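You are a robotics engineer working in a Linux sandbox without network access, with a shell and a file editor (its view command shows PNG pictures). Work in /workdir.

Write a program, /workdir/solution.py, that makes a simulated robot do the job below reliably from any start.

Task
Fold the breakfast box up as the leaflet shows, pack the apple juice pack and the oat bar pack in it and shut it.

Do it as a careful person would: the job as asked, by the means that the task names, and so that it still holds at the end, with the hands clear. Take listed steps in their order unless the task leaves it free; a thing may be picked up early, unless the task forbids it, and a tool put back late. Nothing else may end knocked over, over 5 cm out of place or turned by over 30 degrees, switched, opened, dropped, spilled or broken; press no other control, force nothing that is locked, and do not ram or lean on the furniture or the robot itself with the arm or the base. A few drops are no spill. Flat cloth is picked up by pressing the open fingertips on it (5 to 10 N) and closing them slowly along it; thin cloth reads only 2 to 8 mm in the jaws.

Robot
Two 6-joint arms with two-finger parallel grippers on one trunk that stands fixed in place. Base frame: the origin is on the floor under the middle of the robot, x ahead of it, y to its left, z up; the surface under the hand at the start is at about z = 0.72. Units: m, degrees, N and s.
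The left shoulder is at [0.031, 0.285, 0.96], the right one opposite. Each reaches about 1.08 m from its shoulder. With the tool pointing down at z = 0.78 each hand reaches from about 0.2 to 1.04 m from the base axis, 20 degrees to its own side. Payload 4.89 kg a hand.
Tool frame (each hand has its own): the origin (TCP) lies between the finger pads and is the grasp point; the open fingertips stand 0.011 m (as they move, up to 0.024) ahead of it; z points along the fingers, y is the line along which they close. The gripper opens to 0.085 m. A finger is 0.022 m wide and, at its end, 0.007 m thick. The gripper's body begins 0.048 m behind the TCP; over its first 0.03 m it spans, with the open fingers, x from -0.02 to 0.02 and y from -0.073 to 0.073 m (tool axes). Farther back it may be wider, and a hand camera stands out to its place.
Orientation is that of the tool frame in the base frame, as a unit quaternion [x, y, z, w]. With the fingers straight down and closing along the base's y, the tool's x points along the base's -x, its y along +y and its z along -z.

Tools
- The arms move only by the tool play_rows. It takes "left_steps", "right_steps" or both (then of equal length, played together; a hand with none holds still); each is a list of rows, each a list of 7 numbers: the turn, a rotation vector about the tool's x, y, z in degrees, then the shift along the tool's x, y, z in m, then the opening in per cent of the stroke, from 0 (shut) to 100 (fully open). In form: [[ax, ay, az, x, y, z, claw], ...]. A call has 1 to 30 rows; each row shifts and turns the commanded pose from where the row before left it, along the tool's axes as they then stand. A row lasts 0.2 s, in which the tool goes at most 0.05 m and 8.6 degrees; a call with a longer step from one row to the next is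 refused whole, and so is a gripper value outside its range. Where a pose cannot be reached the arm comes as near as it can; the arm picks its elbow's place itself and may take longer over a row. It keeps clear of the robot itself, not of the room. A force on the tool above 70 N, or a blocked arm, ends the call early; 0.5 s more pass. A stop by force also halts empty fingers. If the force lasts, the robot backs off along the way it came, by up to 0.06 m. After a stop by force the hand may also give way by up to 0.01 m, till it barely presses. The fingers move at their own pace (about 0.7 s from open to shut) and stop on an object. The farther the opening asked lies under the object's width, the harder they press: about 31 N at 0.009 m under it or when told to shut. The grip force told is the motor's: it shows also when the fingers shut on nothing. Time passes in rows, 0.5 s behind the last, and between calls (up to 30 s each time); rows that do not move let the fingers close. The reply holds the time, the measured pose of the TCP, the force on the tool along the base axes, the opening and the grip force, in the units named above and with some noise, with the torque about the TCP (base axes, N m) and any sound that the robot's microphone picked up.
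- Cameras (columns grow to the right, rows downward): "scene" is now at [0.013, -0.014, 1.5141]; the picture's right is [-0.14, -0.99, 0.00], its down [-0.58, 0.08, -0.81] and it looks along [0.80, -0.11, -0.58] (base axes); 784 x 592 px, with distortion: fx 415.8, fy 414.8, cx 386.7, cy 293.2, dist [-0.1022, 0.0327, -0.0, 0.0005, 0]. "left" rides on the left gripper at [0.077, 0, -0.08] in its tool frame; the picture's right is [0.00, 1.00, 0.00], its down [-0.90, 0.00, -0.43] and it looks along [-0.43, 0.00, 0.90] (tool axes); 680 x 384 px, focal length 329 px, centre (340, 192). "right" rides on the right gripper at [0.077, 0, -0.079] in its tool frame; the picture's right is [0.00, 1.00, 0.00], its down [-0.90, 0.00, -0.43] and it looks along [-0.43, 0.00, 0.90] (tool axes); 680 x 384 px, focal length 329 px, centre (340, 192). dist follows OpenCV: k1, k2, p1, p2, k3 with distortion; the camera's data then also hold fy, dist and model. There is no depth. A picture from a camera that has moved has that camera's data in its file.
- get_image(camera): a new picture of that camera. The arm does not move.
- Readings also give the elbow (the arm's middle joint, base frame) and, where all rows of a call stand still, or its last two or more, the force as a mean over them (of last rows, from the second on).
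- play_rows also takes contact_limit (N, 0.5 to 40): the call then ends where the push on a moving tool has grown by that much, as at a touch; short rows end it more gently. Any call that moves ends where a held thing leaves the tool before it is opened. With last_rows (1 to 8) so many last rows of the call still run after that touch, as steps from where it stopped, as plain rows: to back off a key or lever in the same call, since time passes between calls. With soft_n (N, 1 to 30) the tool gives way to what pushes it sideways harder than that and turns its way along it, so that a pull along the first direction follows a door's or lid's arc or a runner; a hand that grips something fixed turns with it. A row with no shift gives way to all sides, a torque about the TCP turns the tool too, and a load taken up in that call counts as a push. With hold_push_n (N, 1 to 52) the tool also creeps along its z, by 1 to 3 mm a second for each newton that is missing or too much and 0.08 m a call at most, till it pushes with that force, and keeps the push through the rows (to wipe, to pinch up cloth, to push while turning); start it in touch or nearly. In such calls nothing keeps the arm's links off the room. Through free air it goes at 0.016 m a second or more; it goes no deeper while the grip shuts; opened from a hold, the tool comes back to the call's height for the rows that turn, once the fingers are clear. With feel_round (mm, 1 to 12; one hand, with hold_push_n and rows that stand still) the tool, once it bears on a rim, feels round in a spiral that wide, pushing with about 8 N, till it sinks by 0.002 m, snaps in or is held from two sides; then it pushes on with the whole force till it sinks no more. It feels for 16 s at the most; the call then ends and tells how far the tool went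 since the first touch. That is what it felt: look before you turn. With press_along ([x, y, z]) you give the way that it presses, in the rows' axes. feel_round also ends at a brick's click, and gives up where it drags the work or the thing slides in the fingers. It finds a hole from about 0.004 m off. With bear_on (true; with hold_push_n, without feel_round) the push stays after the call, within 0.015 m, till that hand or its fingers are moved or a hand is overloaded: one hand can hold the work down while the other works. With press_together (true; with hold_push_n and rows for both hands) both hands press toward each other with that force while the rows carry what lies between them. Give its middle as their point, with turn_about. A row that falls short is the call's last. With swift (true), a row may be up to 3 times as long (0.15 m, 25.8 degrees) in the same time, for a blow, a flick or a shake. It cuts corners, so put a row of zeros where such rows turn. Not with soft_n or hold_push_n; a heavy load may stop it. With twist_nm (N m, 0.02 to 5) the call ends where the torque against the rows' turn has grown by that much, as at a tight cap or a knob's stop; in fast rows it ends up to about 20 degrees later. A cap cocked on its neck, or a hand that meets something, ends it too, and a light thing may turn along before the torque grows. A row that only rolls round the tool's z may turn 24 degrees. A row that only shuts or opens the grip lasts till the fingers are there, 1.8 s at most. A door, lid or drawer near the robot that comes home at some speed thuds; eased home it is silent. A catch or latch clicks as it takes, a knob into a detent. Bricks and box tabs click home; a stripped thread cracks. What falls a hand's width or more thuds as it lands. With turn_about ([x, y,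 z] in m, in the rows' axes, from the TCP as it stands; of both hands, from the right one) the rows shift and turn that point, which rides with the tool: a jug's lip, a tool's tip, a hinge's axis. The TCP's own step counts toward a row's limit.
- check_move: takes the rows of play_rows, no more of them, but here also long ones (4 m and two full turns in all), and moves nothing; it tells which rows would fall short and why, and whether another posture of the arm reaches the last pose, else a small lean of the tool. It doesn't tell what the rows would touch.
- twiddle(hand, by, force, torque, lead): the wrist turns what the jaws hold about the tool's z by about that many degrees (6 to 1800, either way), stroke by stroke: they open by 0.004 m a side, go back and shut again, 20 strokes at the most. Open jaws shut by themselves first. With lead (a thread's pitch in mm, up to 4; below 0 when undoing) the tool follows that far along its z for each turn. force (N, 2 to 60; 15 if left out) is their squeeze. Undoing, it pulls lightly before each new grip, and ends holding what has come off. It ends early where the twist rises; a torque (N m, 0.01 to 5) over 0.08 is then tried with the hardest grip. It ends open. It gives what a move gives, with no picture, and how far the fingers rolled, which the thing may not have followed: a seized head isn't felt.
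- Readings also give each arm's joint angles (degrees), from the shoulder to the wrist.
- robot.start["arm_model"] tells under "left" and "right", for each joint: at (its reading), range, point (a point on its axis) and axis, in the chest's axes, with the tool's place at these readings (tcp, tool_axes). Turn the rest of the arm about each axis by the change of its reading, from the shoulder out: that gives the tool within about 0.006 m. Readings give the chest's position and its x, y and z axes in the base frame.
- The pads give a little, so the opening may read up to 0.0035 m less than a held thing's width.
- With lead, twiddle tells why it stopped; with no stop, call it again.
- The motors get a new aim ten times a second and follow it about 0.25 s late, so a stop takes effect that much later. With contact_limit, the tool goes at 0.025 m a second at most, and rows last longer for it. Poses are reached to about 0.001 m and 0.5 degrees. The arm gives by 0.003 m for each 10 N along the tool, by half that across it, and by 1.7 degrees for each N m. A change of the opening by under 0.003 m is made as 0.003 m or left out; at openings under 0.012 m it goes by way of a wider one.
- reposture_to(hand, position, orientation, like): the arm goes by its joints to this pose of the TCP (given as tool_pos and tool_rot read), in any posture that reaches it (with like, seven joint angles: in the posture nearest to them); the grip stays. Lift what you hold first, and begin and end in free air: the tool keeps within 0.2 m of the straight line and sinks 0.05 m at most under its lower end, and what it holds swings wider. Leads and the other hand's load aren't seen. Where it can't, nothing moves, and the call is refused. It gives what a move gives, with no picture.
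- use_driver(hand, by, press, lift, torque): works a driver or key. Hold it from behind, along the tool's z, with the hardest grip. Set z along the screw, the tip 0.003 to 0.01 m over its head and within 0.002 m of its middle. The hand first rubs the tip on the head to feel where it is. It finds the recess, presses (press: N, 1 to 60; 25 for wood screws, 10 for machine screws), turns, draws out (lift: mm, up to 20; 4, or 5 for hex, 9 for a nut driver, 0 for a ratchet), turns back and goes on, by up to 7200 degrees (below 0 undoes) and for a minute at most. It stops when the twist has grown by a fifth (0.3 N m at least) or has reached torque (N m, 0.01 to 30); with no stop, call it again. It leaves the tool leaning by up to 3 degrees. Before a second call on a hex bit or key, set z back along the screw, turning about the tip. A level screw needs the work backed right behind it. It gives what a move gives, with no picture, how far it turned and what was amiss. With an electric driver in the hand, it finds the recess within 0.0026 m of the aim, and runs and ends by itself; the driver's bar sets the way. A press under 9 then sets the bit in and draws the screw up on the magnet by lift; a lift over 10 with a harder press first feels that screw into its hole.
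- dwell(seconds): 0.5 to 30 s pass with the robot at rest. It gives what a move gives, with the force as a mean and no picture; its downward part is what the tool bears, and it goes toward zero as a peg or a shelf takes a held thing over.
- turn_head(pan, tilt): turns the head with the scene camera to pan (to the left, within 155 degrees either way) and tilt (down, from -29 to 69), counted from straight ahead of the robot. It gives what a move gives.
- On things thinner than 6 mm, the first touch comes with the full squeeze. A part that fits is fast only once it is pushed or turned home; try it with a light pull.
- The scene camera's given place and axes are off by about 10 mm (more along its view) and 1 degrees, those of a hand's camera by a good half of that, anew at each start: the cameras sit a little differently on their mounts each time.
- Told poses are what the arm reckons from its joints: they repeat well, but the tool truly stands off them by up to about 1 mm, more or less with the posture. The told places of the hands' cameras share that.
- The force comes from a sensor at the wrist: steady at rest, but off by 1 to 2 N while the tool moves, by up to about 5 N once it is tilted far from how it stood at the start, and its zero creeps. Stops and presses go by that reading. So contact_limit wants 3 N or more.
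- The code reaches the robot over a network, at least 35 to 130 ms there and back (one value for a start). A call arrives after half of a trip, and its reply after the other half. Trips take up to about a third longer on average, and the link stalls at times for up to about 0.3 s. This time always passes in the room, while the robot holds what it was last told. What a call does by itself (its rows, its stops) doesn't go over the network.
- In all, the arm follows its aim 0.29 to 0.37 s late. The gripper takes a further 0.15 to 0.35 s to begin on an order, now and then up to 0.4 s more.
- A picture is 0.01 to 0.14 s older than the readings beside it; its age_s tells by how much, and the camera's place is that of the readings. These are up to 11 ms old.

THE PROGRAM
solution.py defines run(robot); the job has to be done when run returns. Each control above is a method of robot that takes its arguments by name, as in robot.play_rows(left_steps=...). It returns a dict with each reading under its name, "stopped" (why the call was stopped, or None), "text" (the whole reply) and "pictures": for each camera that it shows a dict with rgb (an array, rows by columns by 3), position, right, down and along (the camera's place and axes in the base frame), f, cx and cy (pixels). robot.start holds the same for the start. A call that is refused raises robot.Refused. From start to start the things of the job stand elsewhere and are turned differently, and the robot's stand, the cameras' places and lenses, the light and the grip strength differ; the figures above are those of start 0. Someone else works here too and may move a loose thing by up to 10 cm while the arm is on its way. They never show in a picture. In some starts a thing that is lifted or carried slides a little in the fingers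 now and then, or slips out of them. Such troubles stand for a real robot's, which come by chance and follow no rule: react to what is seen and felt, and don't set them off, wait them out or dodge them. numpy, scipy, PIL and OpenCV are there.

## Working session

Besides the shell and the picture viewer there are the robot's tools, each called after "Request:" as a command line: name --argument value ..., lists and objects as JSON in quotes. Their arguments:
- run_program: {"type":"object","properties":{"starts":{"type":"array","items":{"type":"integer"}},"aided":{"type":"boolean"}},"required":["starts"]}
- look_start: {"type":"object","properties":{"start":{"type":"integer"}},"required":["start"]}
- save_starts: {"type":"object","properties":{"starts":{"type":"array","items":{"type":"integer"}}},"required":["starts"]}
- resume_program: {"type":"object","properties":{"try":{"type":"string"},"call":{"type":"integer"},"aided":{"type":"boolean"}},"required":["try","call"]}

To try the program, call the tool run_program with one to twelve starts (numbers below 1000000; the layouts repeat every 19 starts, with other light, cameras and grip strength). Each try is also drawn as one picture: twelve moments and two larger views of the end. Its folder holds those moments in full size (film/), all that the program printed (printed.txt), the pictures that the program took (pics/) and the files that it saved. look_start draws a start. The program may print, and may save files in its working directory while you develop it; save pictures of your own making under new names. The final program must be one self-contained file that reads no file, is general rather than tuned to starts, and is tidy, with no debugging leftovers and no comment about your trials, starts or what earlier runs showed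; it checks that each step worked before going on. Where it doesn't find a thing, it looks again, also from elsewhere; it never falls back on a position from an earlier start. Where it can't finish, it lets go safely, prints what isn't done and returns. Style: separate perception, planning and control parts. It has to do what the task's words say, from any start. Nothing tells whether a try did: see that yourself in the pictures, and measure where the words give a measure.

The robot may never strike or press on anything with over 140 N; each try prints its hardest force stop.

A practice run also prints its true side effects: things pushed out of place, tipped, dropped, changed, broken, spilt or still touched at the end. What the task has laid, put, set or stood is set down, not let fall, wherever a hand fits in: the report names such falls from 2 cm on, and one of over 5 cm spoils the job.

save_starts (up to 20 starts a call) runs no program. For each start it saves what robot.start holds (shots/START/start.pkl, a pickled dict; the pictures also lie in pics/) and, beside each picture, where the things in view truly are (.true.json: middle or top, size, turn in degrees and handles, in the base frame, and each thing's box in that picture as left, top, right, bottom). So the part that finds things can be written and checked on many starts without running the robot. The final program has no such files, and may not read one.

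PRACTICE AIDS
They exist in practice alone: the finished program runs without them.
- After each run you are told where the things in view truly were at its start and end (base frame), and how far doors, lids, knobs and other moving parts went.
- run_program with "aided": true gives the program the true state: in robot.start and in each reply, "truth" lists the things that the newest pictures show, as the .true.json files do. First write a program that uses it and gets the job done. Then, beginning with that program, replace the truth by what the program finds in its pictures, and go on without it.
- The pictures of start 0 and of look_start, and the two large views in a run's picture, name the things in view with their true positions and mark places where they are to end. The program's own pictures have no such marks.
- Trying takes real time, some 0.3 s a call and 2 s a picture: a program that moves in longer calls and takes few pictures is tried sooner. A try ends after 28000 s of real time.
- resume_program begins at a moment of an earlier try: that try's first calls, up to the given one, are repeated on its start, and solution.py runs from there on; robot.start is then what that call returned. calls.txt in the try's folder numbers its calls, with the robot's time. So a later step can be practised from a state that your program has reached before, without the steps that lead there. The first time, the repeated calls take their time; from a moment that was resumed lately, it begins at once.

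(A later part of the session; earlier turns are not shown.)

```bash
cd /workdir && cat src/3_planning.py
```

```text
# ======================================================================================
# Planning: poses and paths of the hands, in the box's frame unless said otherwise
# ======================================================================================

ACROSS = np.array([[0., -1, 0], [-1, 0, 0], [0, 0, -1]])    # fingers down, closing along X
WALL_Y = 0.059                                               # creases of the front and back wall
SIDE_CREASE = vec(0.0932, CARD / 2)                          # (X, z) of a side wall's crease
SIDE_FACE = 0.0945                                           # X of a standing side wall's outside
LID_HINGE = vec(0, WALL_Y, 0.0705)
LID_LENGTH = 0.1145
SHOULDER_AXIS = {'left': vec(0.06, 0.42), 'right': vec(0.06, -0.42)}
EASY_REACH = 0.885                                           # from that axis, with upright fingers
WRIST_LENGTH = 0.3


def lengthwise(camera_side):
    """Fingers down and closing along Y, with the hand's camera on the given side."""
    return rz(90 * camera_side) @ ACROSS


def from_side(side, tilt):
    """Fingers down and closing along X, with the hand leaning out to the given side."""
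    return ry(side * tilt) @ ACROSS


def tip_ahead(opening):
    return 0.0237 - 0.013 * (opening / STROKE) ** 2.5


def at_tip(point, rotation, opening=0.0, tool_point=None):
    """The pose that puts the middle between the fingertips, or a given tool point, at a point."""
    if tool_point is None:
        tool_point = (0, 0, tip_ahead(opening))
    return Pose(vec(*point) - rotation @ vec(*tool_point), rotation, opening)


def touching(point, push, rotation, opening=0.0, gap=0.0):
    """The pose whose foremost fingertip corner lies in the plane that is pushed at a point."""
    lead = (abs(push @ rotation[:, 0]) * PAD_HALF_WIDTH
            + abs(push @ rotation[:, 1]) * (opening / 2 + PAD_THICKNESS))
    return at_tip(vec(*point) - push * (lead + gap), rotation, opening)


def shifted(pose, shift, opening=None):
    return Pose(pose.position + shift, pose.rotation, pose.opening if opening is None else opening)


def swung(pose, pivot, rotation):
    return Pose(pivot + rotation @ (pose.position - pivot), rotation @ pose.rotation, pose.opening)


def standby(side):
    """Beside the box and above it, with the camera on it."""
    return at_tip((side * 0.22, -0.01, 0.15), from_side(side, 30))


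def parked(hand):
    """Clear of the table and of the scene camera's view of it (base frame)."""
    return Pose(vec(0.47, -SIDE[hand] * 0.38, 0.99), rz(-90) @ ACROSS, STROKE)


def way_to_park(hand, pose):
    """Straight up as far as the arm reaches, then over everything to the parking pose (base frame)."""
    outward = pose.position[:2] - SHOULDER_AXIS[hand]
    inward = outward * max(0, 1 - 0.85 / np.linalg.norm(outward))
    rise = max(0, parked(hand).position[2] - pose.position[2])
    return [shifted(pose, vec(0, 0, rise / 3)), shifted(pose, vec(*-inward, rise)), parked(hand)]


def survey_poses(hand, middle):
    """Views of the flat blank from which a hand's camera can be calibrated (base frame)."""
    side = SIDE[hand]
    here = Frame(min(middle[0], 0.78), np.clip(middle[1], -0.1, 0.1), -90)
    return [here.place(at_tip((side * 0.17, -0.12, 0.25), ACROSS, STROKE)),
            here.place(at_tip((side * 0.19, -0.09, 0.17), from_side(side, 25), STROKE)),
            here.place(at_tip((side * 0.16, -0.06, 0.21), rz(side * 85) @ ACROSS, STROKE))]


def search_poses(x):
    """Views of the table for both hands, from high enough to clear the raised lid (base frame)."""
    for ahead, aside, yaw in ((0.08, 0.3, 0), (0.2, 0.3, 60), (0.1, 0.12, 0)):
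        yield {hand: [Pose(vec(x + ahead, -side * aside, 1.01), rz(side * yaw - 90) @ ACROSS, STROKE)]
               for hand, side in SIDE.items()}


# ---- Holding the box down

def on_floor(spot, rotation, opening=0.0, height=0.0):
    """The lowest fingertip corner at a height over the table."""
    return touching((*spot, height), vec(0, 0, -1), rotation, opening)


Hold = namedtuple('Hold', 'spot rotation opening')

ROCKING_HOLD = Hold((-0.03, -0.029), lengthwise(-1), 0.0425)
BACK_WALL_HOLD = Hold((0.01, -0.019), rx(24) @ ACROSS, 0.051)
FRONT_WALL_HOLD = Hold((-0.025, 0.03), rx(3) @ from_side(-1, 22), 0.0)


def middle_hold(side):
    return Hold((side * 0.02, 0), ACROSS, 0.051)


def side_wall_hold(side):
    """Holds the floor on one side while the side wall opposite is folded."""
    return Hold((side * 0.04, 0.003), ry(side * 10) @ lengthwise(side), 0.0213)


def on_rim(side, height):
    """Both fingertips on a side wall's outer top edge, clear of the lid's wing."""
    return at_tip((side * 0.099, -0.003, 0.0695 + height), ry(side * 28) @ lengthwise(side), 0.047)


# ---- Moving the box (base frame)

ROCKING_DEPTH = 0.037       # from the table's edge to the middle of the box, for the first two walls
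FOLDING_DEPTH = 0.029       # the same for the side walls
DRAG_SPOTS = [(-0.13, 0.02), (0.13, 0.02), (-0.11, 0.19), (0.11, 0.19), (0, 0.2), (0, -0.09),
              (-0.11, -0.09), (0.11, -0.09)]


def front_wall_place(edge):
    """Far enough out for a hand to get between the robot's chest and the overhanging front wall."""
    return edge.moved(0, max(ROCKING_DEPTH, 0.489 - edge.x))


def packing_place(edge):
    """Wholly on the table, and far enough out for the hands to work from the robot's side."""
    return edge.moved(0, max(0.085, 0.54 - edge.x))


def drag_stage(start, goal):
    """As much of the way as the two hands can take in one go."""
    swing = abs(start.offset_to(goal)[1])
    return start.towards(goal, min(1, 42 / max(swing, 1)))


def drag_holds(start, goal, edge):
    """A spot of the blank for each hand: far apart, in reach and over the table all the way."""
    ends = np.array([[frame.to_base((*spot, 0)) for spot in DRAG_SPOTS] for frame in (start, goal)])
    on_table = edge.to_local(ends)[..., 1].min(axis=0) > 0.02
    usable = {hand: np.flatnonzero(on_table & (np.linalg.norm(ends[..., :2] - axis, axis=2).max(axis=0) < 0.91))
              for hand, axis in SHOULDER_AXIS.items()}
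    apart, left, right = max(((min(ends[:, i, 1] - ends[:, j, 1]), i, j)
                              for i in usable['left'] for j in usable['right']), default=(0, 0, 0))
    if apart < 0.19:
        raise Trouble('the blank offers no place for both hands')
    rotation = rz(-90 - start.towards(goal, 0.5).yaw) @ ACROSS
    return {'left': Hold(DRAG_SPOTS[left], rotation, 0.0), 'right': Hold(DRAG_SPOTS[right], rotation, 0.0)}


def slide_frames(start, goal):
    """Frames that lead the fingers; they go a little far, since the card lags behind them."""
    distance, swing = start.offset_to(goal)
    count = int(max(distance / 0.01, abs(swing) / 3)) + 2
    return [start.towards(goal, 1.12 * share) for share in np.arange(1, count + 1) / count]


# ---- Room for the work (base frame)

def grid(xs, ys, pitch=0.01):
    """Points on the table that fill an oblong."""
    x, y = np.meshgrid(*(np.linspace(low, high, int((high - low) / pitch) + 2) for low, high in (xs, ys)))
    return np.column_stack([x.ravel(), y.ravel(), np.zeros(x.size)])


BLANK_AREA = np.vstack([grid((-0.235, 0.235), (-0.06, 0.06)), grid((-0.144, 0.144), (-0.127, 0.235)),
                        grid((-0.078, 0.078), (0.235, 0.304))])
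HANDS_AREA = grid((-0.265, 0.265), (-0.03, 0.14))
LID_AREA = np.vstack([grid((-0.175, 0.175), (0, 0.15)), grid((-0.11, 0.11), (0.15, 0.19))])


def footprint(lying):
    return lying.frame.to_base(grid((-lying.pack.length / 2, lying.pack.length / 2),
                                    (-lying.width / 2, lying.width / 2)))


def work_area(blank, edge):
    """Where the blank slides along, where the hands come low, and where the raised lid bars a hand."""
    station = edge.moved(0, ROCKING_DEPTH)
    swept = [blank.towards(station, share).to_base(BLANK_AREA) for share in np.linspace(0.1, 1, 12)]
    return cKDTree(np.vstack([*swept, edge.moved(0, FOLDING_DEPTH).to_base(HANDS_AREA),
                              packing_place(edge).to_base(LID_AREA)]))


def clearance(lying, area):
    return area.query(footprint(lying))[0].min()


def best_station(edge, clutter):
    """The place along the edge, near the robot's middle, that leaves the hands the most room."""
    def crowding(station):
        room = station.to_base(grid((-0.29, 0.29), (0.02, 0.2)))
        return np.count_nonzero(clutter.query(room)[0] < 0.004) // 6

    return min((edge.moved(shift, 0) for shift in (0, 0.02, -0.02, 0.04, -0.04, 0.06, -0.06)), key=crowding)


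def spare_place(lying, edge, area, clutter):
    """A free place nearby for a pack that is in the way."""
    def cost(place):
        lack = max(0.03 - clearance(place, area), 0.05 - clearance(place, clutter), 0)
        return lack + 0.05 * lying.frame.offset_to(place.frame)[0]

    side = np.sign(edge.to_local(lying.frame.origin)[0])
    spots = edge.to_base(grid((0.16, 0.44), (0.08, 0.44), 0.015) * (side, 1, 1))
    place = min((lying.at(Frame(x, y, lying.frame.yaw)) for x, y, _ in spots), key=cost)
    if clearance(place, area) < 0.005 or clearance(place, clutter) < 0.025:
        raise Trouble(f'there is no free place for the {lying.pack.name}')
    return place.frame


# ---- Front and back wall

def wall_point(end, angle, radius, off=CARD / 2):
    """(Y, z) of a point off the outside of the front (-1) or back (1) wall."""
    y, z = vec(WALL_Y, CARD / 2) + radius * unit(angle) - off * unit(angle + 90)
    return end * y, z


def wall_push(end, angle, radius, x, rotation):
    across, up = unit(angle + 90)
    return touching((x, *wall_point(end, angle, radius)), vec(0, end * across, up), rotation)


def wall_angle_at(end, pose):
    """How far the shut fingers of a pose hold the front or back wall folded."""
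    corners = np.array([(x, y, tip_ahead(0)) for x in (-PAD_HALF_WIDTH, PAD_HALF_WIDTH)
                        for y in (-PAD_THICKNESS, PAD_THICKNESS)]) @ pose.rotation.T + pose.position
    out, up = end * corners[:, 1] - WALL_Y, corners[:, 2] - CARD / 2
    return np.degrees(np.arctan2(up, out) + np.arcsin(CARD / 2 / np.hypot(out, up))).max()


UNDER_LID = rz(8) @ from_side(1, 55)
BESIDE_FLAP = at_tip((0.12, 0.262, 0.055), from_side(1, 55))
UNDER_FLAP = at_tip((0.06, 0.246, 0.05), from_side(1, 55))
BEFORE_WALL = ry(10) @ rx(35) @ ACROSS


def behind_wall(side):
    return rx(-38) @ from_side(side, 25)


def under_lid(angle):
    """Carries the lid, and with it the back wall, at an angle."""
    cos, sin = unit(angle)
    return at_tip((0.063, *wall_point(1, angle, 0.19, CARD / 2 + 0.011 * sin + 0.026 * cos)), UNDER_LID)


def back_wall_pose(angle):
    return wall_push(1, angle, 0.052, 0.02, behind_wall(1))


def back_wall_raising():
    """Lifts the lid upright, slides down behind it and pushes the back wall over."""
    return ([under_lid(angle) for angle in (50, 60, 70, 80)]
            + [wall_push(1, 88, 0.15, 0.07, UNDER_LID),
               wall_push(1, 90, 0.11, 0.07, rx(-22) @ UNDER_LID),
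               wall_push(1, 92, 0.06, 0.07, rx(-40) @ from_side(1, 55)),
               wall_push(1, 100, 0.052, 0.05, behind_wall(1))]
            + [back_wall_pose(angle) for angle in (110, 120, 130, 138, 145, 150, 155)])


def back_wall_leaving():
    return ([back_wall_pose(angle) for angle in (160, 145, 130, 115, 100, 85, 75)]
            + [at_tip((0.06, 0.14, 0.06), behind_wall(1)), at_tip((0.17, 0.16, 0.08), behind_wall(1)),
               at_tip((0.22, 0.06, 0.15), from_side(1, 30)), standby(1)])


def front_wall_pose(angle):
    """Below 55 degrees the finger's side carries the wall's edge; above, its tip pushes."""
    if angle < 55:
        edge = vec(0.03, *wall_point(-1, angle, 0.0683))
        return at_tip(edge + BEFORE_WALL @ vec(0.012, 0, 0.017), BEFORE_WALL)
    return wall_push(-1, angle, 0.051, 0.03, BEFORE_WALL)


def front_wall_raising():
    first = front_wall_pose(0)
    return ([at_tip((0.06, -0.15, 0.06), BEFORE_WALL),
             shifted(first, BEFORE_WALL @ vec(0.006, 0, -0.04)), shifted(first, BEFORE_WALL @ vec(0.006, 0, 0))]
            + [front_wall_pose(angle) for angle in range(0, 151, 10)])


def front_wall_leaving():
    return ([front_wall_pose(angle) for angle in (160, 145, 130, 115, 100, 85)]
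            + [at_tip((0.04, -0.09, 0.1), BEFORE_WALL), at_tip((0.18, -0.05, 0.11), from_side(1, 30)),
               standby(1)])


def wall_righting(side, end, angle=91):
    """The way to the outside of the front or back wall, and the pose that holds it upright."""
    if end > 0:
        rotation = behind_wall(side)
        way = [at_tip((side * 0.2, 0.06, 0.06), from_side(side, 50)),
               at_tip((side * 0.19, 0.14, 0.05), rx(-19) @ from_side(side, 45)),
               at_tip((side * 0.12, 0.13, 0.05), rotation), at_tip((side * 0.06, 0.1, 0.052), rotation),
               wall_push(1, 78, 0.052, side * 0.06, rotation)]
        return way, wall_push(1, angle, 0.052, side * 0.06, rotation)
    rotation = from_side(side, 42)
    way = [at_tip((side * x, y, z), rotation) for x, y, z in
           ((0.135, -0.06, 0.055), (0.125, -0.09, 0.055), (0.075, -0.09, 0.052), (0.075, -0.08, 0.052))]
    return way, wall_push(-1, angle, 0.051, side * 0.075, rotation)


# ---- Ears

def ear_pose(side, end, angle):
    rotation = from_side(side, np.interp(angle, [10, 60], [58, 50]) if end > 0 else 42)
    cos, sin = unit(angle)
    if angle < 0:
        return at_tip((side * 0.128, end * (0.0735 - 0.054 * sin), 0.026), rotation)
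    hinge = vec(side * 0.0899, end * (WALL_Y + 0.001), np.interp(angle, [10, 60], [0.026, 0.022]))
    return touching(hinge + 0.04 * vec(side * cos, -end * sin, 0), vec(-side * sin, -end * cos, 0),
                    rotation, gap=CARD / 2)


def ear_folding(side, end):
    rotation = ear_pose(side, end, -55).rotation
    angles = (-55, -30, -15, 0, 10, 20, 35, 50, 65, 80, 95, 110, 122, 134, 153)
    return ([at_tip((side * 0.19, end * 0.04, 0.06), rotation),
             at_tip((side * 0.175, end * 0.118, 0.055), rotation)]
            + [ear_pose(side, end, angle) for angle in angles])


def ear_leaving(side, end):
    return ([ear_pose(side, end, angle) for angle in (130, 110, 90, 70)]
            + [at_tip((side * 0.17, end * 0.03, 0.05), from_side(side, 50))])


# ---- Side walls

def under_side(side):
    return rz(-side * 4) @ from_side(side, 55)


def side_wall_dive(side):
    """Round the table's edge to below the overhanging corner of the side panel."""
    return [at_tip((side * x, -0.056, z), under_side(side))
            for x, z in ((0.27, 0.04), (0.262, 0.02), (0.256, -0.012), (0.222, -0.029))]


def two_tips(side, inner, outer, y=-0.005, lean=0):
    """One fingertip at each of two (X, z) points."""
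    span = inner - outer
    x, z = (inner + outer) / 2
    rotation = ry(side * heading((-span[0], span[1]))) @ rx(lean) @ ACROSS
    return at_tip((side * x, y, z + PAD_HALF_WIDTH * unit(lean)[1]), rotation,
                  min(np.linalg.norm(span), STROKE))


def side_wall_lifting(side):
    """Lifts the side panel by its corner, then spreads the fingers along it."""
    def carrying(angle, radius, y, rotation):
        x, z = SIDE_CREASE + radius * unit(angle) - 0.007 * unit(angle + 90)
        return at_tip((side * x, y, z), rotation)

    return ([carrying(angle, 0.128, -0.054, under_side(side)) for angle in (-5, 5, 15, 25, 35, 45)]
            + [carrying(55, 0.124, -0.005, from_side(side, 55))]
            + [side_wall_raised(side, 55 + k, 0.012 * k) for k in range(1, 7)])


def side_wall_raised(side, angle, spread=0.072):
    inner = SIDE_CREASE + 0.124 * unit(angle) - 0.004 * unit(angle + 90)
    return two_tips(side, inner, inner - spread * unit(122))


def side_wall_rolled(side, angle):
    """One finger backs the outer wall while the other rolls the inner wall over the ears."""
    crease = vec(SIDE_CREASE[0], 0.0706) + 0.0068 * unit(90 + min(0.8 * angle, 95))
    radius = np.interp(angle, [100, 150], [0.048, 0.056])
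    inner = crease + radius * unit(90 + angle) - CARD / 2 * unit(180 + angle)
    y = np.interp(angle, [115, 150], [-0.003, 0.015])
    if angle < 45:
        return two_tips(side, inner, inner - 0.072 * unit(122), y)
    height = np.interp(angle, [45, 70, 90, 120, 145], [0.05, 0.045, 0.042, 0.034, 0.023])
    return two_tips(side, inner, vec(SIDE_FACE, inner[1] if angle > 145 else height), y,
                    np.interp(angle, [115, 150], [0, 24]))


def side_wall_rolling(side):
    return [side_wall_rolled(side, angle) for angle in
            (10, 20, 30, 45, 52, 60, 68, 76, 84, 92, 100, 108, 114, 120, 126, 132, 138, 144, 150, 155)]


def astride_side_wall(side, width, height):
    return at_tip((side * (SIDE_FACE - width / 2), 0.015, height), rx(24) @ ACROSS, width)


def side_wall_closing(side):
    return [astride_side_wall(side, width, height) for width, height in
            ((0.029, 0.0225), (0.025, 0.023), (0.021, 0.0235), (0.017, 0.0245), (0.0135, 0.0255))]


def side_wall_pinch(side, height):
    return astride_side_wall(side, 0.0098, height)._replace(opening=0.008)


# ---- Packs

SQUEEZES = (0.001, 0.0015, 0.0022, 0.003, 0.0038)           # the cartons dent in a firm grip
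PLACE_IN_BOX = {BAR: (0.002, 0), JUICE: (-0.015, -6)}       # Y of the pack and lean of the hand


class Grip:
    """How a hand takes a pack by its long sides."""

    def __init__(self, hand, lying):
        self.hand, self.lying = hand, lying
        easiest = 180 + SIDE[hand] * 45
        self.frame = Frame(lying.frame.x, lying.frame.y, easiest + wrap(lying.frame.yaw - easiest, 180))
        outward = self.frame.origin[:2] - SHOULDER_AXIS[hand]
        distance = np.linalg.norm(outward)
        lean = turn((outward[1] / distance, -outward[0] / distance, 0),
                    np.degrees(max(0, distance - EASY_REACH) / WRIST_LENGTH))
        self.rotation = self.frame.rotation.T @ lean @ self.frame.rotation @ lengthwise(1)
        self.wide, self.loose, self.shut = lying.width + vec(0.026, 0.005, -SQUEEZES[0])
        depth = min(0.013, lying.height - 0.006)
        self.middle = vec(0, 0, tip_ahead(self.shut) + lying.height / 2 - depth)

    def pose(self, height, opening):
        """At a height over the place where the pack lies (base frame)."""
        return self.frame.place(at_tip((0, 0, self.lying.height / 2 + height), self.rotation, opening,
                                       self.middle))

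    def carrying(self, point, yaw=0.0, lean=0.0):
        """The pose that holds the pack level, with the middle of its underside at a point."""
        pitch = heading((self.rotation[0, 0], -self.rotation[2, 0]))
        rotation = rz(yaw) @ rx(lean) @ ry(pitch) @ lengthwise(1)
        lift = self.lying.height / 2 + self.lying.width / 2 * abs(unit(lean)[1])
        return at_tip(vec(*point) + (0, 0, lift), rotation, self.shut, self.middle)


def lies_in(lying, box):
    return bool(np.all(abs(box.frame.to_local(footprint(lying))[:, :2]) < (0.092, 0.064)))


def way_into_box(grip, box):
    """From where the pack lay, round the raised lid, to over its place in the box."""
    side = SIDE[grip.hand]
    start = box.frame.to_local(grip.frame.origin)
    yaw = 90 - side * 90
    lean = PLACE_IN_BOX[grip.lying.pack][1]
    way = []
    if start[1] > -0.01:
        way += [grip.carrying((side * 0.26, start[1], 0.05), grip.frame.yaw - box.frame.yaw),
                grip.carrying((side * 0.25, -0.02, 0.09), yaw)]
    return way + [grip.carrying((side * 0.15, -0.02, 0.095), yaw), grip.carrying((0, -0.015, 0.095), yaw, lean)]


def bar_pusher(y, height):
    return at_tip((0, y, height), rx(8) @ ACROSS)


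# ---- Lid

def on_lid(lid, pose):
    """Takes a pose from the frame of the upright lid, with its origin in the hinge, to the box's."""
    return Pose(LID_HINGE + rx(lid) @ pose.position, rx(lid) @ pose.rotation, pose.opening)


def lid_pinch(side, lid, opening, back=0.0):
    """On the lid's top corner, across the flap's crease."""
    rotation = ry(side * 42) @ lengthwise(side)
    return on_lid(lid, at_tip((side * 0.054, 0, 0.103), rotation, opening, (0, 0, tip_ahead(0) + back)))


def wing_pose(side, lid, angle):
    cos, sin = unit(angle)
    point = vec(side * 0.082, 0, 0.068) + 0.043 * vec(side * cos, -sin, 0)
    return on_lid(lid, touching(point, vec(-side * sin, -cos, 0), from_side(side, 62), gap=CARD / 2))


def beside_wing(side, lid, x, y, z):
    return on_lid(lid, at_tip((side * x, y, z), from_side(side, 62)))


def wing_approach(side, lid):
    return [beside_wing(side, lid, 0.2, 0, 0.1), beside_wing(side, lid, 0.19, 0.035, 0.085)]


def wing_folding(side, lid):
    return ([beside_wing(side, lid, 0.125, 0.03, 0.068)]
            + [wing_pose(side, lid, angle) for angle in (*range(0, 136, 15), 146, 156)])


def wing_leaving(side, lid):
    return ([wing_pose(side, lid, angle) for angle in (140, 120, 100, 80, 60)]
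            + [beside_wing(side, lid, 0.2, -0.04, 0.1)])


FLAP_FOLD = 92      # the flap stays short of a right angle, so that its spring keeps the lid shut


def flap_pinch(lid, flap, opening, back=0.0):
    flat = at_tip((0.033, 0, 0.032), ry(46) @ lengthwise(1), opening, (0, 0, tip_ahead(0) + back))
    return on_lid(lid, shifted(swung(flat, np.zeros(3), rx(flap)), vec(0, 0, LID_LENGTH)))


def lid_point(lid, from_ridge):
    """(Y, z) on the lid's outside, at a distance from the flap's crease."""
    return LID_HINGE[1:] + (LID_LENGTH - from_ridge) * unit(90 + lid) + CARD / 2 * unit(lid)


def flap_point(lid, flap, from_ridge):
    ridge = LID_HINGE[1:] + LID_LENGTH * unit(90 + lid)
    return ridge + from_ridge * unit(90 + lid + flap) + CARD / 2 * unit(lid + flap)


def over_ridge(back_tip, tilt, opening):
    """The right hand astride the flap's crease, placed by the corner of its back fingertip."""
    return at_tip((0, *(back_tip - opening / 2 * unit(tilt))), rx(tilt) @ ry(40) @ lengthwise(1), opening,
                  (PAD_HALF_WIDTH, 0, tip_ahead(opening)))


def lid_approach(lid):
    ridge = lid_point(lid, 0.01)
    return [over_ridge(vec(0.1, 0.26), -10, STROKE), over_ridge(ridge + (0.015, 0.03), -46, STROKE),
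            over_ridge(ridge + (0.012, -0.002), -46, STROKE)]


def lid_lowering(lid):
    """The back finger stays near the ridge until the flap has swung under the front finger."""
    angles = (*np.linspace(lid, 14, 5), 22, 30, 36)
    return ([over_ridge(lid_point(angle, np.interp(angle, [14, 36], [0.009, 0.036])), -46, STROKE)
             for angle in angles] + [over_ridge(lid_point(38, 0.036), -42, 0.078)])


def flap_tucking():
    """The fingers bend the flap past a right angle and lead its edge in behind the front wall."""
    def astride(lid, flap):
        back_tip = lid_point(lid, 0.036)
        span = back_tip - flap_point(lid, flap, np.interp(flap, [75, 103], [0.036, 0.034]))
        return over_ridge(back_tip, heading(span), round(np.linalg.norm(span), 4))

    return [astride(lid, flap) for lid, flap in
            ((40, 60), (41, 75), (42, 90), (44, 103), (47, 114), (52, 115), (57, 115), (62, 114), (66, 110))]


def lid_pressing():
    return [over_ridge(lid_point(angle, 0.036), tilt, opening) for angle, tilt, opening in
            ((68, 4, 0.062), (72, -4, 0.066), (78, -12, 0.066), (85, -12, 0.066), (91.5, -10, 0.066))]
```

```bash
cd /workdir && cat src/2_perception.py
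```

```text
# ======================================================================================
# Perception
# ======================================================================================

CAMERAS = ('scene', 'left', 'right')
MOUNT_ERROR = np.repeat([0.012, 0.02, 0.007, 0.012, 0.007, 0.012], 3)   # m and rad, camera by camera
NEAR = 0.01
PLAN_CORNER = vec(0.2, -0.7)        # the table as seen from above: rows along x, columns along y
PLAN_PITCH = 0.004
PLAN_POINTS = np.dstack([*np.mgrid[:300, :350] * PLAN_PITCH + PLAN_CORNER[:, None, None],
                         np.full((300, 350), TABLE_Z)])

Palette = namedtuple('Palette', 'gains card_warmth')


def warmth(rgb):
    """How much redder than blue a colour is, whatever its brightness."""
    return (rgb[..., 0] - rgb[..., 2]) / (rgb[..., 0] + 10)


class View:
    """A picture without distortion, white-balanced on the grey table."""

    def __init__(self, camera, picture, palette=None):
        self.mount_part = slice(6 * CAMERAS.index(camera), 6 * CAMERAS.index(camera) + 6)
        self.focal = vec(picture['f'], picture.get('fy', picture['f']))
        self.centre = vec(picture['cx'], picture['cy'])
        self.told_position = vec(*picture['position'])
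        self.told_axes = np.array([picture['right'], picture['down'], picture['along']], float)
        self.mount(np.zeros(len(MOUNT_ERROR)))
        rgb = np.asarray(picture['rgb'], np.float32)
        if picture.get('dist') is not None:
            matrix = np.vstack([np.column_stack([np.diag(self.focal), self.centre]), (0, 0, 1)])
            rgb = cv2.undistort(rgb, matrix, vec(*picture['dist']))
        rgb = cv2.GaussianBlur(rgb, (0, 0), 0.7)
        self.palette = palette or self._learn_palette(rgb)
        self.rgb = rgb * self.palette.gains
        self.hue, self.saturation, self.value = cv2.split(cv2.cvtColor(self.rgb, cv2.COLOR_RGB2HSV))
        self.tint = self.rgb[..., 0] - self.rgb[..., 2]
        self.card = (warmth(self.rgb) > 0.68 * self.palette.card_warmth) & (self.hue > 18) & (self.hue < 55)
        arm_like = (self.value < 75) | ((self.hue > 180) & (self.hue < 230) & (self.saturation > 0.25))
        self.evidence = np.where(self.card, 1, np.where(arm_like, -0.2, -1)).astype(np.float32)

    def _learn_palette(self, rgb):
        colours = self.sample(rgb, self.project(PLAN_POINTS[90:180, 75:275])).reshape(-1, 3)
        colours = colours[colours.min(axis=1) > 45]
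        table = np.median(colours[warmth(colours) < np.percentile(warmth(colours), 15) + 0.08], axis=0)
        gains = (table.mean() / table).astype(np.float32)
        warm = warmth(colours * gains)
        return Palette(gains, np.median(warm[warm > 0.24]) if (warm > 0.24).mean() > 0.05 else 0.38)

    def mount(self, errors):
        """Takes out a shift and a turn of the camera on its mount, both in its own axes."""
        error = errors[self.mount_part]
        self.position = self.told_position + error[:3] @ self.told_axes
        self.axes = Rotation.from_rotvec(error[3:]).as_matrix().T @ self.told_axes

    def to_camera(self, points):
        return (points - self.position) @ self.axes.T

    def project(self, points):
        """Pixels of points; those behind the camera fall outside the picture."""
        seen = self.to_camera(points)
        ahead = seen[..., 2:] > NEAR
        return np.where(ahead, seen[..., :2] / np.where(ahead, seen[..., 2:], 1) * self.focal + self.centre, -1e4)

    def on_level(self, pixels, height):
        """The points at a height over the table that pixels show."""
        rays = np.column_stack([(pixels - self.centre) / self.focal, np.ones(len(pixels))]) @ self.axes
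        return self.position + rays * (TABLE_Z + height - self.position[2]) / np.minimum(rays[:, 2:], -0.01)

    def shows(self, pixels, margin=0):
        return np.all((pixels >= margin) & (pixels < vec(*self.card.shape[::-1]) - 1 - margin), axis=-1)

    @staticmethod
    def sample(image, pixels):
        """The image at a table of pixels, and zero outside it."""
        return cv2.remap(np.asarray(image, np.float32), np.clip(pixels, -9, 9999).astype(np.float32), None,
                         cv2.INTER_LINEAR)

    def silhouette(self, faces):
        """The pixels that convex faces cover."""
        mask = np.zeros(self.card.shape, np.uint8)
        for face in faces:
            corners = self._ahead(self.to_camera(face))
            if len(corners):
                pixels = corners[:, :2] / corners[:, 2:] * self.focal + self.centre
                cv2.fillPoly(mask, [np.round(pixels * 16).astype(np.int32)], 1, shift=4)
        return mask

    @staticmethod
    def _ahead(corners):
        """The part of a face that lies ahead of the camera."""
        if corners[:, 2].min() > NEAR:
            return corners
        kept = []
        for one, other in zip(corners, np.roll(corners, -1, axis=0)):
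            if one[2] > NEAR:
                kept.append(one)
            if (one[2] > NEAR) != (other[2] > NEAR):
                kept.append(one + (other - one) * (NEAR - one[2]) / (other[2] - one[2]))
        return np.array(kept)


# ---- The box: a coarse search by its area, then a fit of its outline

def sample_outlines(pitch=0.004):
    """Points along the edges of the flat panels, with the way along each edge and the panel's number."""
    points, ways, owners = [], [], []
    for number, panel in enumerate(NET.values()):
        for start, end in zip(panel.outline, np.roll(panel.outline, -1, axis=0)):
            length = np.linalg.norm(end - start)
            for share in (np.arange(round(length / pitch)) + 0.5) / max(1, round(length / pitch)):
                points.append((*(start + share * (end - start)), 0))
                ways.append((*(end - start) / length, 0))
                owners.append(number)
    return np.array(points), np.array(ways), np.array(owners)


OUTLINE, OUTLINE_WAY, OUTLINE_OWNER = sample_outlines()
MOVES_WITH = {crease: np.isin(list(NET), carried_by(crease)) for crease in NET}


def agreement(box, views):
    """The area of card that the box would cover in the views, less the area of background (m^2)."""
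    faces = box.faces()
    return sum(float((view.evidence * view.silhouette(faces)).sum())
               * (max(0.2, np.linalg.norm(box.frame.origin - view.position)) / view.focal[0]) ** 2
               for view in views)


def search_table(box, view, swings, distance):
    """The box at the place and turn, within the given bounds, that agree best with a view."""
    pixels = view.project(PLAN_POINTS)
    evidence = view.sample(view.evidence, pixels)
    found = []
    for swing in swings:
        turned = Frame(box.frame.x, box.frame.y, box.frame.yaw + swing)
        shape = view.sample(view.silhouette(box.at(turned).faces()), pixels)
        shape = 2 * shape - cv2.dilate(shape, np.ones((7, 7)))
        left, top, width, height = cv2.boundingRect((shape != 0).astype(np.uint8))
        scores = cv2.matchTemplate(evidence, shape[top:top + height, left:left + width], cv2.TM_CCORR)
        dx, dy = (np.indices(scores.shape) - vec(top, left)[:, None, None]) * PLAN_PITCH
        best = np.argmax(np.where(np.hypot(dx, dy) <= distance, scores, -np.inf))
        found.append((scores.flat[best], turned.x + dx.flat[best], turned.y + dy.flat[best], turned.yaw))
    return box.at(Frame(*max(found)[1:]))


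def search_crease(box, crease, views):
    """The box with a crease at the angle that agrees best with the views, or as it is if none shows."""
    def merit(angle):
        return agreement(box.folded({crease: angle}), views) - 4e-6 * abs(angle - box.angles[crease])

    return box.folded({crease: max((box.angles[crease], *range(-40, 111, 10)), key=merit)})


def card_edges(view, pixels, normals, reaches):
    """How far along each normal the card ends (pixels); NaN where it does not within reach."""
    steps = np.arange(-int(reaches.max()) - 4, int(reaches.max()) + 5)
    lines = pixels[:, None] + normals[:, None] * steps[:, None]
    along = (normals[:, ::-1] * (-1, 1))[:, None]
    tint, one_side, other_side = (view.sample(view.tint, lines + along * shift) for shift in (0, -1, 1))
    card = view.sample(view.card, lines) > 0.5
    fall = tint[:, 1:-3] - tint[:, 3:-1]
    before, here, after = fall[:, :-2], fall[:, 1:-1], fall[:, 2:]
    ends = (card[:, :-6] & ~card[:, 6:] & view.shows(lines[:, 3:-3], 4) & (here > 4)
            & (here >= before) & (here > after) & (abs(one_side - other_side)[:, 3:-3] < 0.6 * here))
    offsets = steps[3:-3] + 0.5 * (after - before) / np.maximum(2 * here - before - after, 1e-6)
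    offsets = np.where(ends & (abs(offsets) < reaches[:, None]), offsets, np.inf)
    nearest = offsets[np.arange(len(pixels)), abs(offsets).argmin(axis=1)]
    return np.where(np.isfinite(nearest), nearest, np.nan)


def outline_matches(box, view, reach):
    """Points of the box's silhouette, the ways out of it, how far the card ends from there, and their panels."""
    panels = list(box.panels().values())
    rotations = np.array([rotation for rotation, _ in panels])[OUTLINE_OWNER]
    points = np.einsum('nij,nj->ni', rotations, OUTLINE) + np.array([shift for _, shift in panels])[OUTLINE_OWNER]
    facing = np.sign(np.sum(rotations[..., 2] * (view.position - points), axis=1, keepdims=True))
    points += facing * rotations[..., 2] * CARD / 2
    outward = facing * np.cross(np.einsum('nij,nj->ni', rotations, OUTLINE_WAY), view.position - points)
    outward /= np.linalg.norm(outward, axis=1, keepdims=True)
    pixels = view.project(points)
    normals = (outward @ view.axes.T)[:, :2]
    scale = view.focal[0] / np.maximum(view.to_camera(points)[:, 2], NEAR) / np.linalg.norm(normals, axis=1)
    normals /= np.linalg.norm(normals, axis=1, keepdims=True)
    beyond = pixels + normals * (2 + 0.002 * scale)[:, None]
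    free = view.sample(view.silhouette(box.faces()), beyond[None])[0] == 0
    chosen = np.flatnonzero(free & view.shows(pixels, 2))
    gaps = np.full(len(points), np.nan)
    if len(chosen):
        gaps[chosen] = card_edges(view, pixels[chosen], normals[chosen],
                                  np.clip(reach * scale[chosen], 2, 80)) / scale[chosen]
    kept = np.isfinite(gaps)
    return points[kept], outward[kept], gaps[kept], scale[kept], OUTLINE_OWNER[kept]


def outline_equations(box, view, reach):
    """How the gaps between silhouette and card change with the box's place, its creases and the camera."""
    points, outward, gaps, scale, owners = outline_matches(box, view, reach)
    panels = box.panels()

    def by_turn(axis, pivot):
        return np.cross(points - pivot, outward) @ axis

    columns = [outward[:, 0], outward[:, 1], by_turn(vec(0, 0, 1), box.frame.origin)]
    for crease in box.loose:
        rotation, shift = panels[crease]
        columns.append(by_turn(rotation @ NET[crease].axis, rotation @ NET[crease].pivot + shift)
                       * MOVES_WITH[crease][owners])
    by_camera = -np.hstack([outward @ view.axes.T, np.cross(points - view.position, outward) @ view.axes.T])
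    noise = np.hypot(0.0005, 0.4 / scale)
    weights = (3 * noise) ** -2 / (1 + (gaps / np.maximum(noise, reach / 4)) ** 2)
    return np.column_stack(columns), by_camera, gaps, weights


REACHES = (0.024, 0.016, 0.01, 0.006, 0.004, 0.003, 0.003)     # how far an edge is sought, round by round
Mounts = namedtuple('Mounts', 'errors information')
Fit = namedtuple('Fit', 'box mounts support')


def fit_outline(start, views, mounts, reaches=REACHES):
    """Fits the box's place, its loose creases and the cameras' mounts to the card's edges."""
    count = 3 + len(start.loose)
    prior = np.zeros((count + len(MOUNT_ERROR),) * 2)
    prior[:count, :count] = np.diag(vec(0.02, 0.02, 0.1, *[0.1] * len(start.loose)) ** -2)
    prior[count:, count:] = mounts.information
    change = np.zeros(len(prior))
    box = start
    for reach in reaches:
        information, pull, support = prior.copy(), -prior @ change, 0
        for view in views:
            view.mount(mounts.errors + change[count:])
            by_box, by_camera, gaps, weights = outline_equations(box, view, reach)
            slopes = np.zeros((len(gaps), len(prior)))
            slopes[:, :count], slopes[:, count:][:, view.mount_part] = by_box, by_camera
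            information += slopes.T * weights @ slopes
            pull += slopes.T * weights @ gaps
            support += len(gaps)
        change += np.linalg.solve(information, pull)
        frame = Frame(*(vec(start.frame.x, start.frame.y, start.frame.yaw) + change[:3] * (1, 1, 180 / np.pi)))
        box = start.at(frame).folded({crease: start.angles[crease] + np.degrees(angle)
                                      for crease, angle in zip(start.loose, change[3:])})
    learnt = Mounts(mounts.errors + change[count:], np.linalg.inv(np.linalg.inv(information)[count:, count:]))
    return Fit(box, learnt, support)


# ---- The table

EDGE_ROUNDING = 0.002


def table_edge(views):
    """The frame of the near edge: the longest straight line with bare table on its far side alone."""
    xs, ys = np.arange(0.25, 0.75, 0.001), np.arange(-0.4, 0.4, 0.003)
    points = np.dstack([*np.meshgrid(xs, ys, indexing='ij'), np.full((len(xs), len(ys)), TABLE_Z)])
    votes = np.zeros(points.shape[:2], np.float32)
    for view in views:
        pixels = view.project(points)
        shade = np.log(view.sample(view.value, pixels) + 20)
        grey = (view.sample(view.saturation, pixels) < 0.2) & (shade > np.log(100))
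        step = abs(np.roll(shade, -2, axis=0) - np.roll(shade, 2, axis=0))
        usable = view.shows(pixels, 8) & np.roll(grey, -4, axis=0) & (view.sample(view.card, pixels) == 0)
        votes += np.where(usable, np.tanh(step / 0.3), 0)
    found = []
    for angle in np.arange(-8, 8.1, 0.25):
        slope = np.tan(np.radians(angle)) * 3
        sheared = cv2.warpAffine(votes, np.array([[1, 0, 0], [slope, 1, -slope * ys.searchsorted(0)]]),
                                 votes.shape[::-1], flags=cv2.INTER_LINEAR | cv2.WARP_INVERSE_MAP)
        lengths = np.convolve(sheared.sum(axis=1) * 0.003, np.ones(3) / 3, 'same')
        found.append((lengths.max(), xs[lengths.argmax()], angle))
    length, x, angle = max(found)
    return Frame(x - EDGE_ROUNDING, 0, -90 - angle) if length > 0.1 else None


def table_clutter(view, edge, faces):
    """The points of the table's plan that show neither its bare top nor the given faces."""
    pixels = view.project(PLAN_POINTS)
    known = cv2.dilate(view.sample(view.silhouette(faces), pixels), np.ones((7, 7))) > 0
    shade = np.log(view.sample(view.value, pixels) + 20)
    smooth = cv2.morphologyEx(shade, cv2.MORPH_GRADIENT, np.ones((3, 3))) < 0.09
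    inward = edge.to_local(PLAN_POINTS)[..., 1] > 0
    free = inward & (known | smooth & (view.sample(view.saturation, pixels) < 0.22))
    _, labels = cv2.connectedComponents(cv2.morphologyEx(free.astype(np.uint8), cv2.MORPH_OPEN, np.ones((3, 3))), None, 4)
    bare = np.isin(labels, labels[known & inward]) & free
    count, labels, stats, _ = cv2.connectedComponentsWithStats((~bare).astype(np.uint8))
    shadows = np.isin(labels, np.flatnonzero(stats[:, cv2.CC_STAT_AREA] < 60))
    return PLAN_POINTS[~bare & ~shadows & inward]


# ---- The packs: their coloured faces are fitted to blobs of their colour

def build_print():
    """All faces of a pack, the coloured ones, and the cream bands beside its one cream side, on a cube."""
    def face(axis, way, y_range=(-1, 1)):
        corners = np.roll(np.array([(way, -1, -1), (way, 1, -1), (way, 1, 1), (way, -1, 1)], float)[::way], axis, 1)
        corners[:, 1] = np.clip(corners[:, 1], *y_range)
        return corners

    return (np.array([face(axis, way) for axis in range(3) for way in (1, -1)]),
            np.array([face(0, 1), face(0, -1), face(1, -1), face(2, 1, (-1, 0.68)), face(2, -1, (-1, 0.68))]),
            np.array([face(2, way, (0.68, 1)) for way in (1, -1)]))


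PACK_FACES, COLOURED_FACES, CREAM_BANDS = build_print()


class Blob:
    """A patch of a pack's colour, as it falls on a level plane."""

    SIZE = 180
    PITCH = 0.001

    def __init__(self, view, mask, hidden, middle):
        self.eye, self.middle = view.position, middle
        offsets = (np.mgrid[:self.SIZE, :self.SIZE][::-1] - self.SIZE / 2) * self.PITCH
        pixels = view.project(middle + np.dstack([*offsets, np.zeros_like(offsets[0])]))
        value, saturation = view.sample(view.value, pixels), view.sample(view.saturation, pixels)
        self.mask = view.sample(mask, pixels) > 0.5
        self.area = np.count_nonzero(self.mask)
        self.seen = self.mask | (value > 45) & (view.sample(hidden, pixels) == 0)
        distance = cv2.distanceTransform((~self.mask).astype(np.uint8), cv2.DIST_L2, 3) * self.PITCH
        ring = (distance > 0.006) & (distance < 0.03)
        around = ring & self.seen
        self.crowding = np.count_nonzero(around & (saturation > 0.22)) / (np.count_nonzero(ring) + 1)
        ground = np.median(value[around]) if around.any() else 255
        self.light = np.clip((value / ground - 1) / 0.25, 0, 1) * (saturation < 0.25)

    def cast(self, lying, faces):
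        """Those of a pack's faces that the camera would see, on the plane."""
        faces = lying.to_base(faces)
        normals = np.cross(faces[:, 1] - faces[:, 0], faces[:, 2] - faces[:, 1])
        rays = faces[np.sum(normals * (self.eye - faces[:, 0]), axis=1) > 0] - self.eye
        points = self.eye + rays * (self.middle[2] - self.eye[2]) / rays[..., 2:] - self.middle
        image = np.zeros(self.mask.shape, np.uint8)
        for corners in points[..., :2] / self.PITCH + self.SIZE / 2:
            cv2.fillConvexPoly(image, np.round(corners * 16).astype(np.int32), 1, shift=4)
        return image > 0

    def merit(self, lying):
        """The overlap of the coloured faces with the blob, with a little more for a light band."""
        image, band = self.cast(lying, COLOURED_FACES), self.cast(lying, CREAM_BANDS)
        shared, seen = np.count_nonzero(image & self.mask), np.count_nonzero(image & self.seen)
        overlap = shared / (0.6 * seen + 0.4 * np.count_nonzero(image) + self.area - shared + 1)
        return overlap + 0.12 * self.light[band].sum() / (np.count_nonzero(band) + 50) - 0.6 * self.crowding

    def centred(self, lying):
        """The pack shifted so that it covers the middle of the blob."""
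        def middle(image):
            moments = cv2.moments(image.astype(np.uint8), True)
            return vec(moments['m10'], moments['m01']) / max(moments['m00'], 1) * self.PITCH

        shift = middle(self.mask) - middle(self.cast(lying, COLOURED_FACES))
        return lying.at(Frame(*(lying.frame.origin[:2] + shift), lying.frame.yaw))

    def climb(self, lying):
        """The merit of the best place nearby, and the pack at that place."""
        best = self.merit(lying)
        for step in (0.004, 0.002, 0.001):
            improved = True
            while improved:
                improved = False
                for x, y, swing in np.vstack([np.eye(3), -np.eye(3)]) * (step, step, step * 1200):
                    moved = lying.frame.moved(x, y)
                    trial = lying.at(Frame(moved.x, moved.y, moved.yaw + swing))
                    merit = self.merit(trial)
                    if merit > best:
                        best, lying, improved = merit, trial, True
        return best, lying


def pack_blobs(view, pack, box):
    """The blobs of a pack's colour and size over the table, with the lettering filled in."""
    metre = view.focal[0] / (1.2 * (view.position[2] - TABLE_Z - pack.height))
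    kernel = np.ones((2 * int(0.003 * metre) + 1,) * 2)
    hidden = cv2.dilate(view.silhouette(box.faces()), kernel)
    card = (hidden > 0) & (view.hue < 60) & ((view.rgb[..., 1] > 0.54 * view.rgb[..., 0]) | (view.value < 80))
    mask = ((view.hue > pack.hues[0]) & (view.hue < pack.hues[1]) & (view.saturation > pack.saturation)
            & (view.value > 40) & ~card).astype(np.uint8)
    _, labels, stats, middles = cv2.connectedComponentsWithStats(cv2.morphologyEx(mask, cv2.MORPH_CLOSE, kernel))
    for label, middle in enumerate(view.on_level(middles[1:], pack.height), 1):
        if stats[label, cv2.CC_STAT_AREA] > 60 and 0.3 < middle[0] < 1.1 and abs(middle[1]) < 0.6:
            own = (labels == label) & (mask > 0)
            if np.percentile(view.saturation[own], 95) > 2.2 * pack.saturation:
                hull = cv2.fillConvexPoly(np.zeros_like(mask), cv2.convexHull(cv2.findNonZero(own.astype(np.uint8))), 1)
                blob = Blob(view, hull, hidden, middle)
                if 0.3 < blob.area * Blob.PITCH ** 2 / (pack.length * pack.width) < 2.5:
                    yield blob


def fit_pack(view, pack, box):
    """How well a pack fits in a view at best, and how it lies then."""
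    found = [(0.0, None)]
    for blob in pack_blobs(view, pack, box):
        for roll in (0, 90, -90):
            guesses = [blob.centred(Lying(pack, Frame(*blob.middle[:2], yaw), roll)) for yaw in range(0, 360, 15)]
            for half in (guesses[:12], guesses[12:]):
                merit, lying = blob.climb(max(half, key=blob.merit))
                found.append((merit - (0.12 if roll else 0), lying))
    return max(found, key=lambda item: item[0])


def lettering(view, lying):
    """The part of a view that shows the print on a pack's top, and its corner in the picture."""
    top = lying.frame.to_base(vec((-1, -1, 0), (1, -1, 0), (1, 1, 0), (-1, 1, 0))
                              * (0.36 * lying.pack.length, 0.4 * lying.width, 0) + (0, 0, lying.height))
    pixels = np.clip(view.project(top), 0, vec(*view.card.shape[::-1]) - 1)
    (left, up), (right, down) = pixels.min(axis=0).astype(int), pixels.max(axis=0).astype(int) + 1
    return print_contrast(view)[up:down, left:right], vec(left, up)


def print_contrast(view):
    blue = np.log(view.rgb[..., 2] + 30)
    return cv2.GaussianBlur(blue, (0, 0), 1.5) - cv2.GaussianBlur(blue, (0, 0), 9)


def likeness(view, patch, corner):
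    """How well a patch of an earlier view shows again near the same corner, from 0 to 1."""
    scores = cv2.matchTemplate(print_contrast(view), patch, cv2.TM_CCOEFF_NORMED)
    left, up = corner.astype(int)
    return scores[max(0, up - 70):up + 71, max(0, left - 15):left + 16].max()


class Eyes:
    """Takes the pictures and keeps what has been learnt about the cameras."""

    def __init__(self, robot):
        self.robot = robot
        self.mounts = Mounts(np.zeros(len(MOUNT_ERROR)), np.diag(MOUNT_ERROR ** -2))
        self.palettes = {}
        self.survey = []
        self.held_print = None

    def view(self, camera):
        view = View(camera, self.robot.get_image(camera=camera)['pictures'][camera], self.palettes.get(camera))
        view.mount(self.mounts.errors)
        self.palettes[camera] = view.palette
        return view

    def find_blank(self):
        for pan in (0, -20, 20):
            self.robot.turn_head(pan=pan, tilt=55)
            self.palettes.clear()
            view = self.view('scene')
            fit = fit_outline(search_table(Box(Frame(0.7, 0, 0)), view, range(-180, 180, 4), 0.45), [view], self.mounts)
            if fit.support > 200:
                return fit.box
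        raise Trouble('the flat blank is not to be seen')

    def calibrate(self, blank):
        """Learns how the cameras sit on their mounts, from all views of the blank since it last moved."""
        views = [self.view(camera) for camera in CAMERAS]
        fit = self._track(blank, views, (0.04, 0.03, *REACHES))
        distance, swing = blank.frame.offset_to(fit.box.frame)
        self.survey = views + (self.survey if distance < 0.012 and abs(swing) < 1.5 else [])
        fit = fit_outline(fit.box, self.survey, Mounts(fit.mounts.errors, np.diag(MOUNT_ERROR ** -2)), REACHES[1:])
        self.mounts = fit.mounts
        return fit.box

    def find_edge(self):
        return table_edge([self.view(hand) for hand in HANDS])

    def find_clutter(self, edge, box, packs):
        faces = box.faces() + [face for lying in packs for face in lying.to_base(PACK_FACES)]
        return cKDTree(table_clutter(self.view('scene'), edge, faces))

    def locate(self, expected, unsure=()):
        """The box as it is now, or None; the unsure creases may stand anywhere."""
        views = [self.view(camera) for camera in CAMERAS]
        fit = self._track(expected, views)
        box = fit.box
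        for crease in unsure:
            box = search_crease(box, crease, views)
        if box.angles != fit.box.angles:
            fit = fit_outline(box, views, self.mounts)
        return fit.box if fit.support > 40 else None

    def _track(self, expected, views, reaches=REACHES):
        fits = [fit_outline(expected, views, self.mounts, reaches)]
        elsewhere = search_table(expected, views[0], range(-36, 37, 6), 0.14)
        distance, swing = fits[0].box.frame.offset_to(elsewhere.frame)
        if distance > 0.008 or abs(swing) > 5:
            fits.append(fit_outline(elsewhere, views, self.mounts, reaches))
        return max(fits, key=lambda fit: agreement(fit.box, views))

    def find_pack(self, pack, box, cameras):
        """How a pack lies, or None."""
        merit, lying = max((fit_pack(self.view(camera), pack, box) for camera in cameras), key=lambda fit: fit[0])
        return lying if merit > 0.74 else None

    def memorise(self, hand, lying):
        """Notes how the pack between the fingers looks."""
        self.held_print = lettering(self.view(hand), lying)

    def sees_held(self, hand):
        return likeness(self.view(hand), *self.held_print) > 0.62
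```

```bash
cd /workdir && cat dev/build.sh dev/spy.py dev/logging_tail.py dev/ed.py; ls runs | tail -8; ls runs/059_start32; ls runs/059_start32/film
```

```text
#!/bin/bash
# build.sh oracle|logged|final
cd /workdir
case $1 in
 oracle) cat src/1_geometry.py src/3_planning.py src/4_control.py src/5_job.py dev/oracle.py dev/logging_tail.py $2 > solution.py;;
 logged) cat src/[1-5]_*.py dev/spy.py dev/logging_tail.py $2 > solution.py;;
 final) cat src/[1-5]_*.py > solution.py;;
esac
python3 -m py_compile solution.py


# ---------------- DEV ONLY: logs what the eyes find (beside the truth, when aided)
import json, sys
def _name(n): return n.replace('breakfast box ','').replace('lid wing','wing').replace('tuck flap','flap')
LOOKS=[]; CUR=[]
_ab=lambda k:''.join(w[0] for w in k.split())
def _dump(b): return [b.frame.x,b.frame.y,b.frame.yaw,b.angles,list(b.loose)]
class _Spy:
    def __init__(s,r): s.r=r
    def turn_head(s,**k): return s.r.turn_head(**k)
    def get_image(s,camera):
        r=s.r.get_image(camera=camera); rec=CUR[-1]; rec['cams'].append(camera); q=LAST[0] if LAST else s.r.start; rec['t']=q['t']
        rec['hands']={h:[q[h+'_tool_pos'],q[h+'_tool_rot'],q[h+'_width']] for h in HANDS}
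        t=r.get('truth') or []; t=t if isinstance(t,list) else t['things']
        rec['truth'].update({_name(x['name']):x for x in t}); return r
_e0=Eyes.__init__
Eyes.__init__=lambda s,r:_e0(s,_Spy(r))
def _wrap(name):
    f0=getattr(Eyes,name)
    def f(s,*a):
        rec=dict(kind=name,cams=[],truth={},caller=[sys._getframe(i).f_code.co_name for i in (1,2,3)]); CUR[:]=[rec]; LOOKS.append(rec)
        for x in a:
            if isinstance(x,Box): rec['prior']=_dump(x)
            if isinstance(x,Pack): rec['pack']=x.name
        if name=='locate': rec['unsure']=list(a[1])
        out=None
        try: out=f0(s,*a); return out
        finally:
            T=rec['truth']; msg=str(out)
            if isinstance(out,Box):
                rec['box']=_dump(out); fr=out.frame; b=T.get('breakfast box')
                msg=f'{fr.x:.4f} {fr.y:.4f} {fr.yaw:.1f} '+(f"err {(fr.x-b['centre'][0])*1e3:.1f} {(fr.y-b['centre'][1])*1e3:.1f} {wrap(fr.yaw-b['yaw']):.1f} " if b else '')
                msg+=' '.join(f"{_ab(k)}={out.angles[k]:.0f}"+(f"/{T[k]['now']:.0f}" if k in T else '') for k in out.loose)
            elif isinstance(out,Lying):
                fr=out.frame; b=T.get(out.pack.name); rec['lying']=[fr.x,fr.y,fr.yaw,out.roll]
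                msg=f"{out.pack.name[:3]} {rec['cams']} {fr.x:.4f} {fr.y:.4f} {fr.yaw:.1f} roll {out.roll}"+(f" err {(fr.x-b['centre'][0])*1e3:.1f} {(fr.y-b['centre'][1])*1e3:.1f} {wrap(fr.yaw-b['yaw'],180):.1f}" if b else '')
            elif isinstance(out,Frame): msg=f'{out.x:.4f} {out.yaw:.2f}'
            elif isinstance(out,cKDTree): msg=str(out.n)
            print(f"{rec.get('t',0):.0f} #{len(LOOKS)-1}",name,rec['caller'][1],msg,file=LOG,flush=True); json.dump(LOOKS,open('looks.json','w'),default=lambda o:o.tolist())
    setattr(Eyes,name,f)
for _n in ('find_blank','calibrate','find_edge','find_clutter','locate','find_pack','memorise','sees_held'): _wrap(_n)

LAST=[]
LOG=open('log.txt','w')
_play0=Arms._play
def _play1(self,paths,options):
    try: return _play0(self,paths,options)
    finally:
        r=self.reading; LAST[:]=[r]; f=sys._getframe(1); names=[]
        while f and len(names)<2:
            if f.f_code.co_name not in ('move_both','move','go','go_both','rise','set_opening','press'): names.append(f'{f.f_code.co_name}:{f.f_lineno}')
            f=f.f_back
        print(f"   {r['t']:.1f}",'<'.join(names),*(f"{h[0]} n={len(p)} e={((vec(*r[h+'_tool_pos'])-p[-1].position)*1000).round(1)} F={r[h+'_wrist_force']} w={r[h+'_width']*1000:.1f} g={r[h+'_gripper_force']}" for h,p in paths.items()),r.get('heard') or '',(r['stopped'] or '')[:150],*[l[:300] for l in r['text'].split('\n') if 'short' in l],file=LOG,flush=True)
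Arms._play=_play1
def sub(f,a,b):
    f=f if '/' in f else {'G':'/workdir/src/1_geometry.py','V':'/workdir/src/2_perception.py','P':'/workdir/src/3_planning.py','C':'/workdir/src/4_control.py','J':'/workdir/src/5_job.py'}[f]
    s=open(f).read(); assert s.count(a)==1,(f,s.count(a),a); open(f,'w').write(s.replace(a,b))
058_start19
058_start21
058_start26
058_start32
059_start19
059_start21
059_start26
059_start32
calls.txt
film
film.png
log.txt
looks.json
pics
printed.txt
solution.py
00_0s.png
01_23s.png
02_44s.png
03_86s.png
04_123s.png
05_179s.png
06_240s.png
07_320s.png
08_363s.png
09_396s.png
10_424s.png
11_467s.png
```

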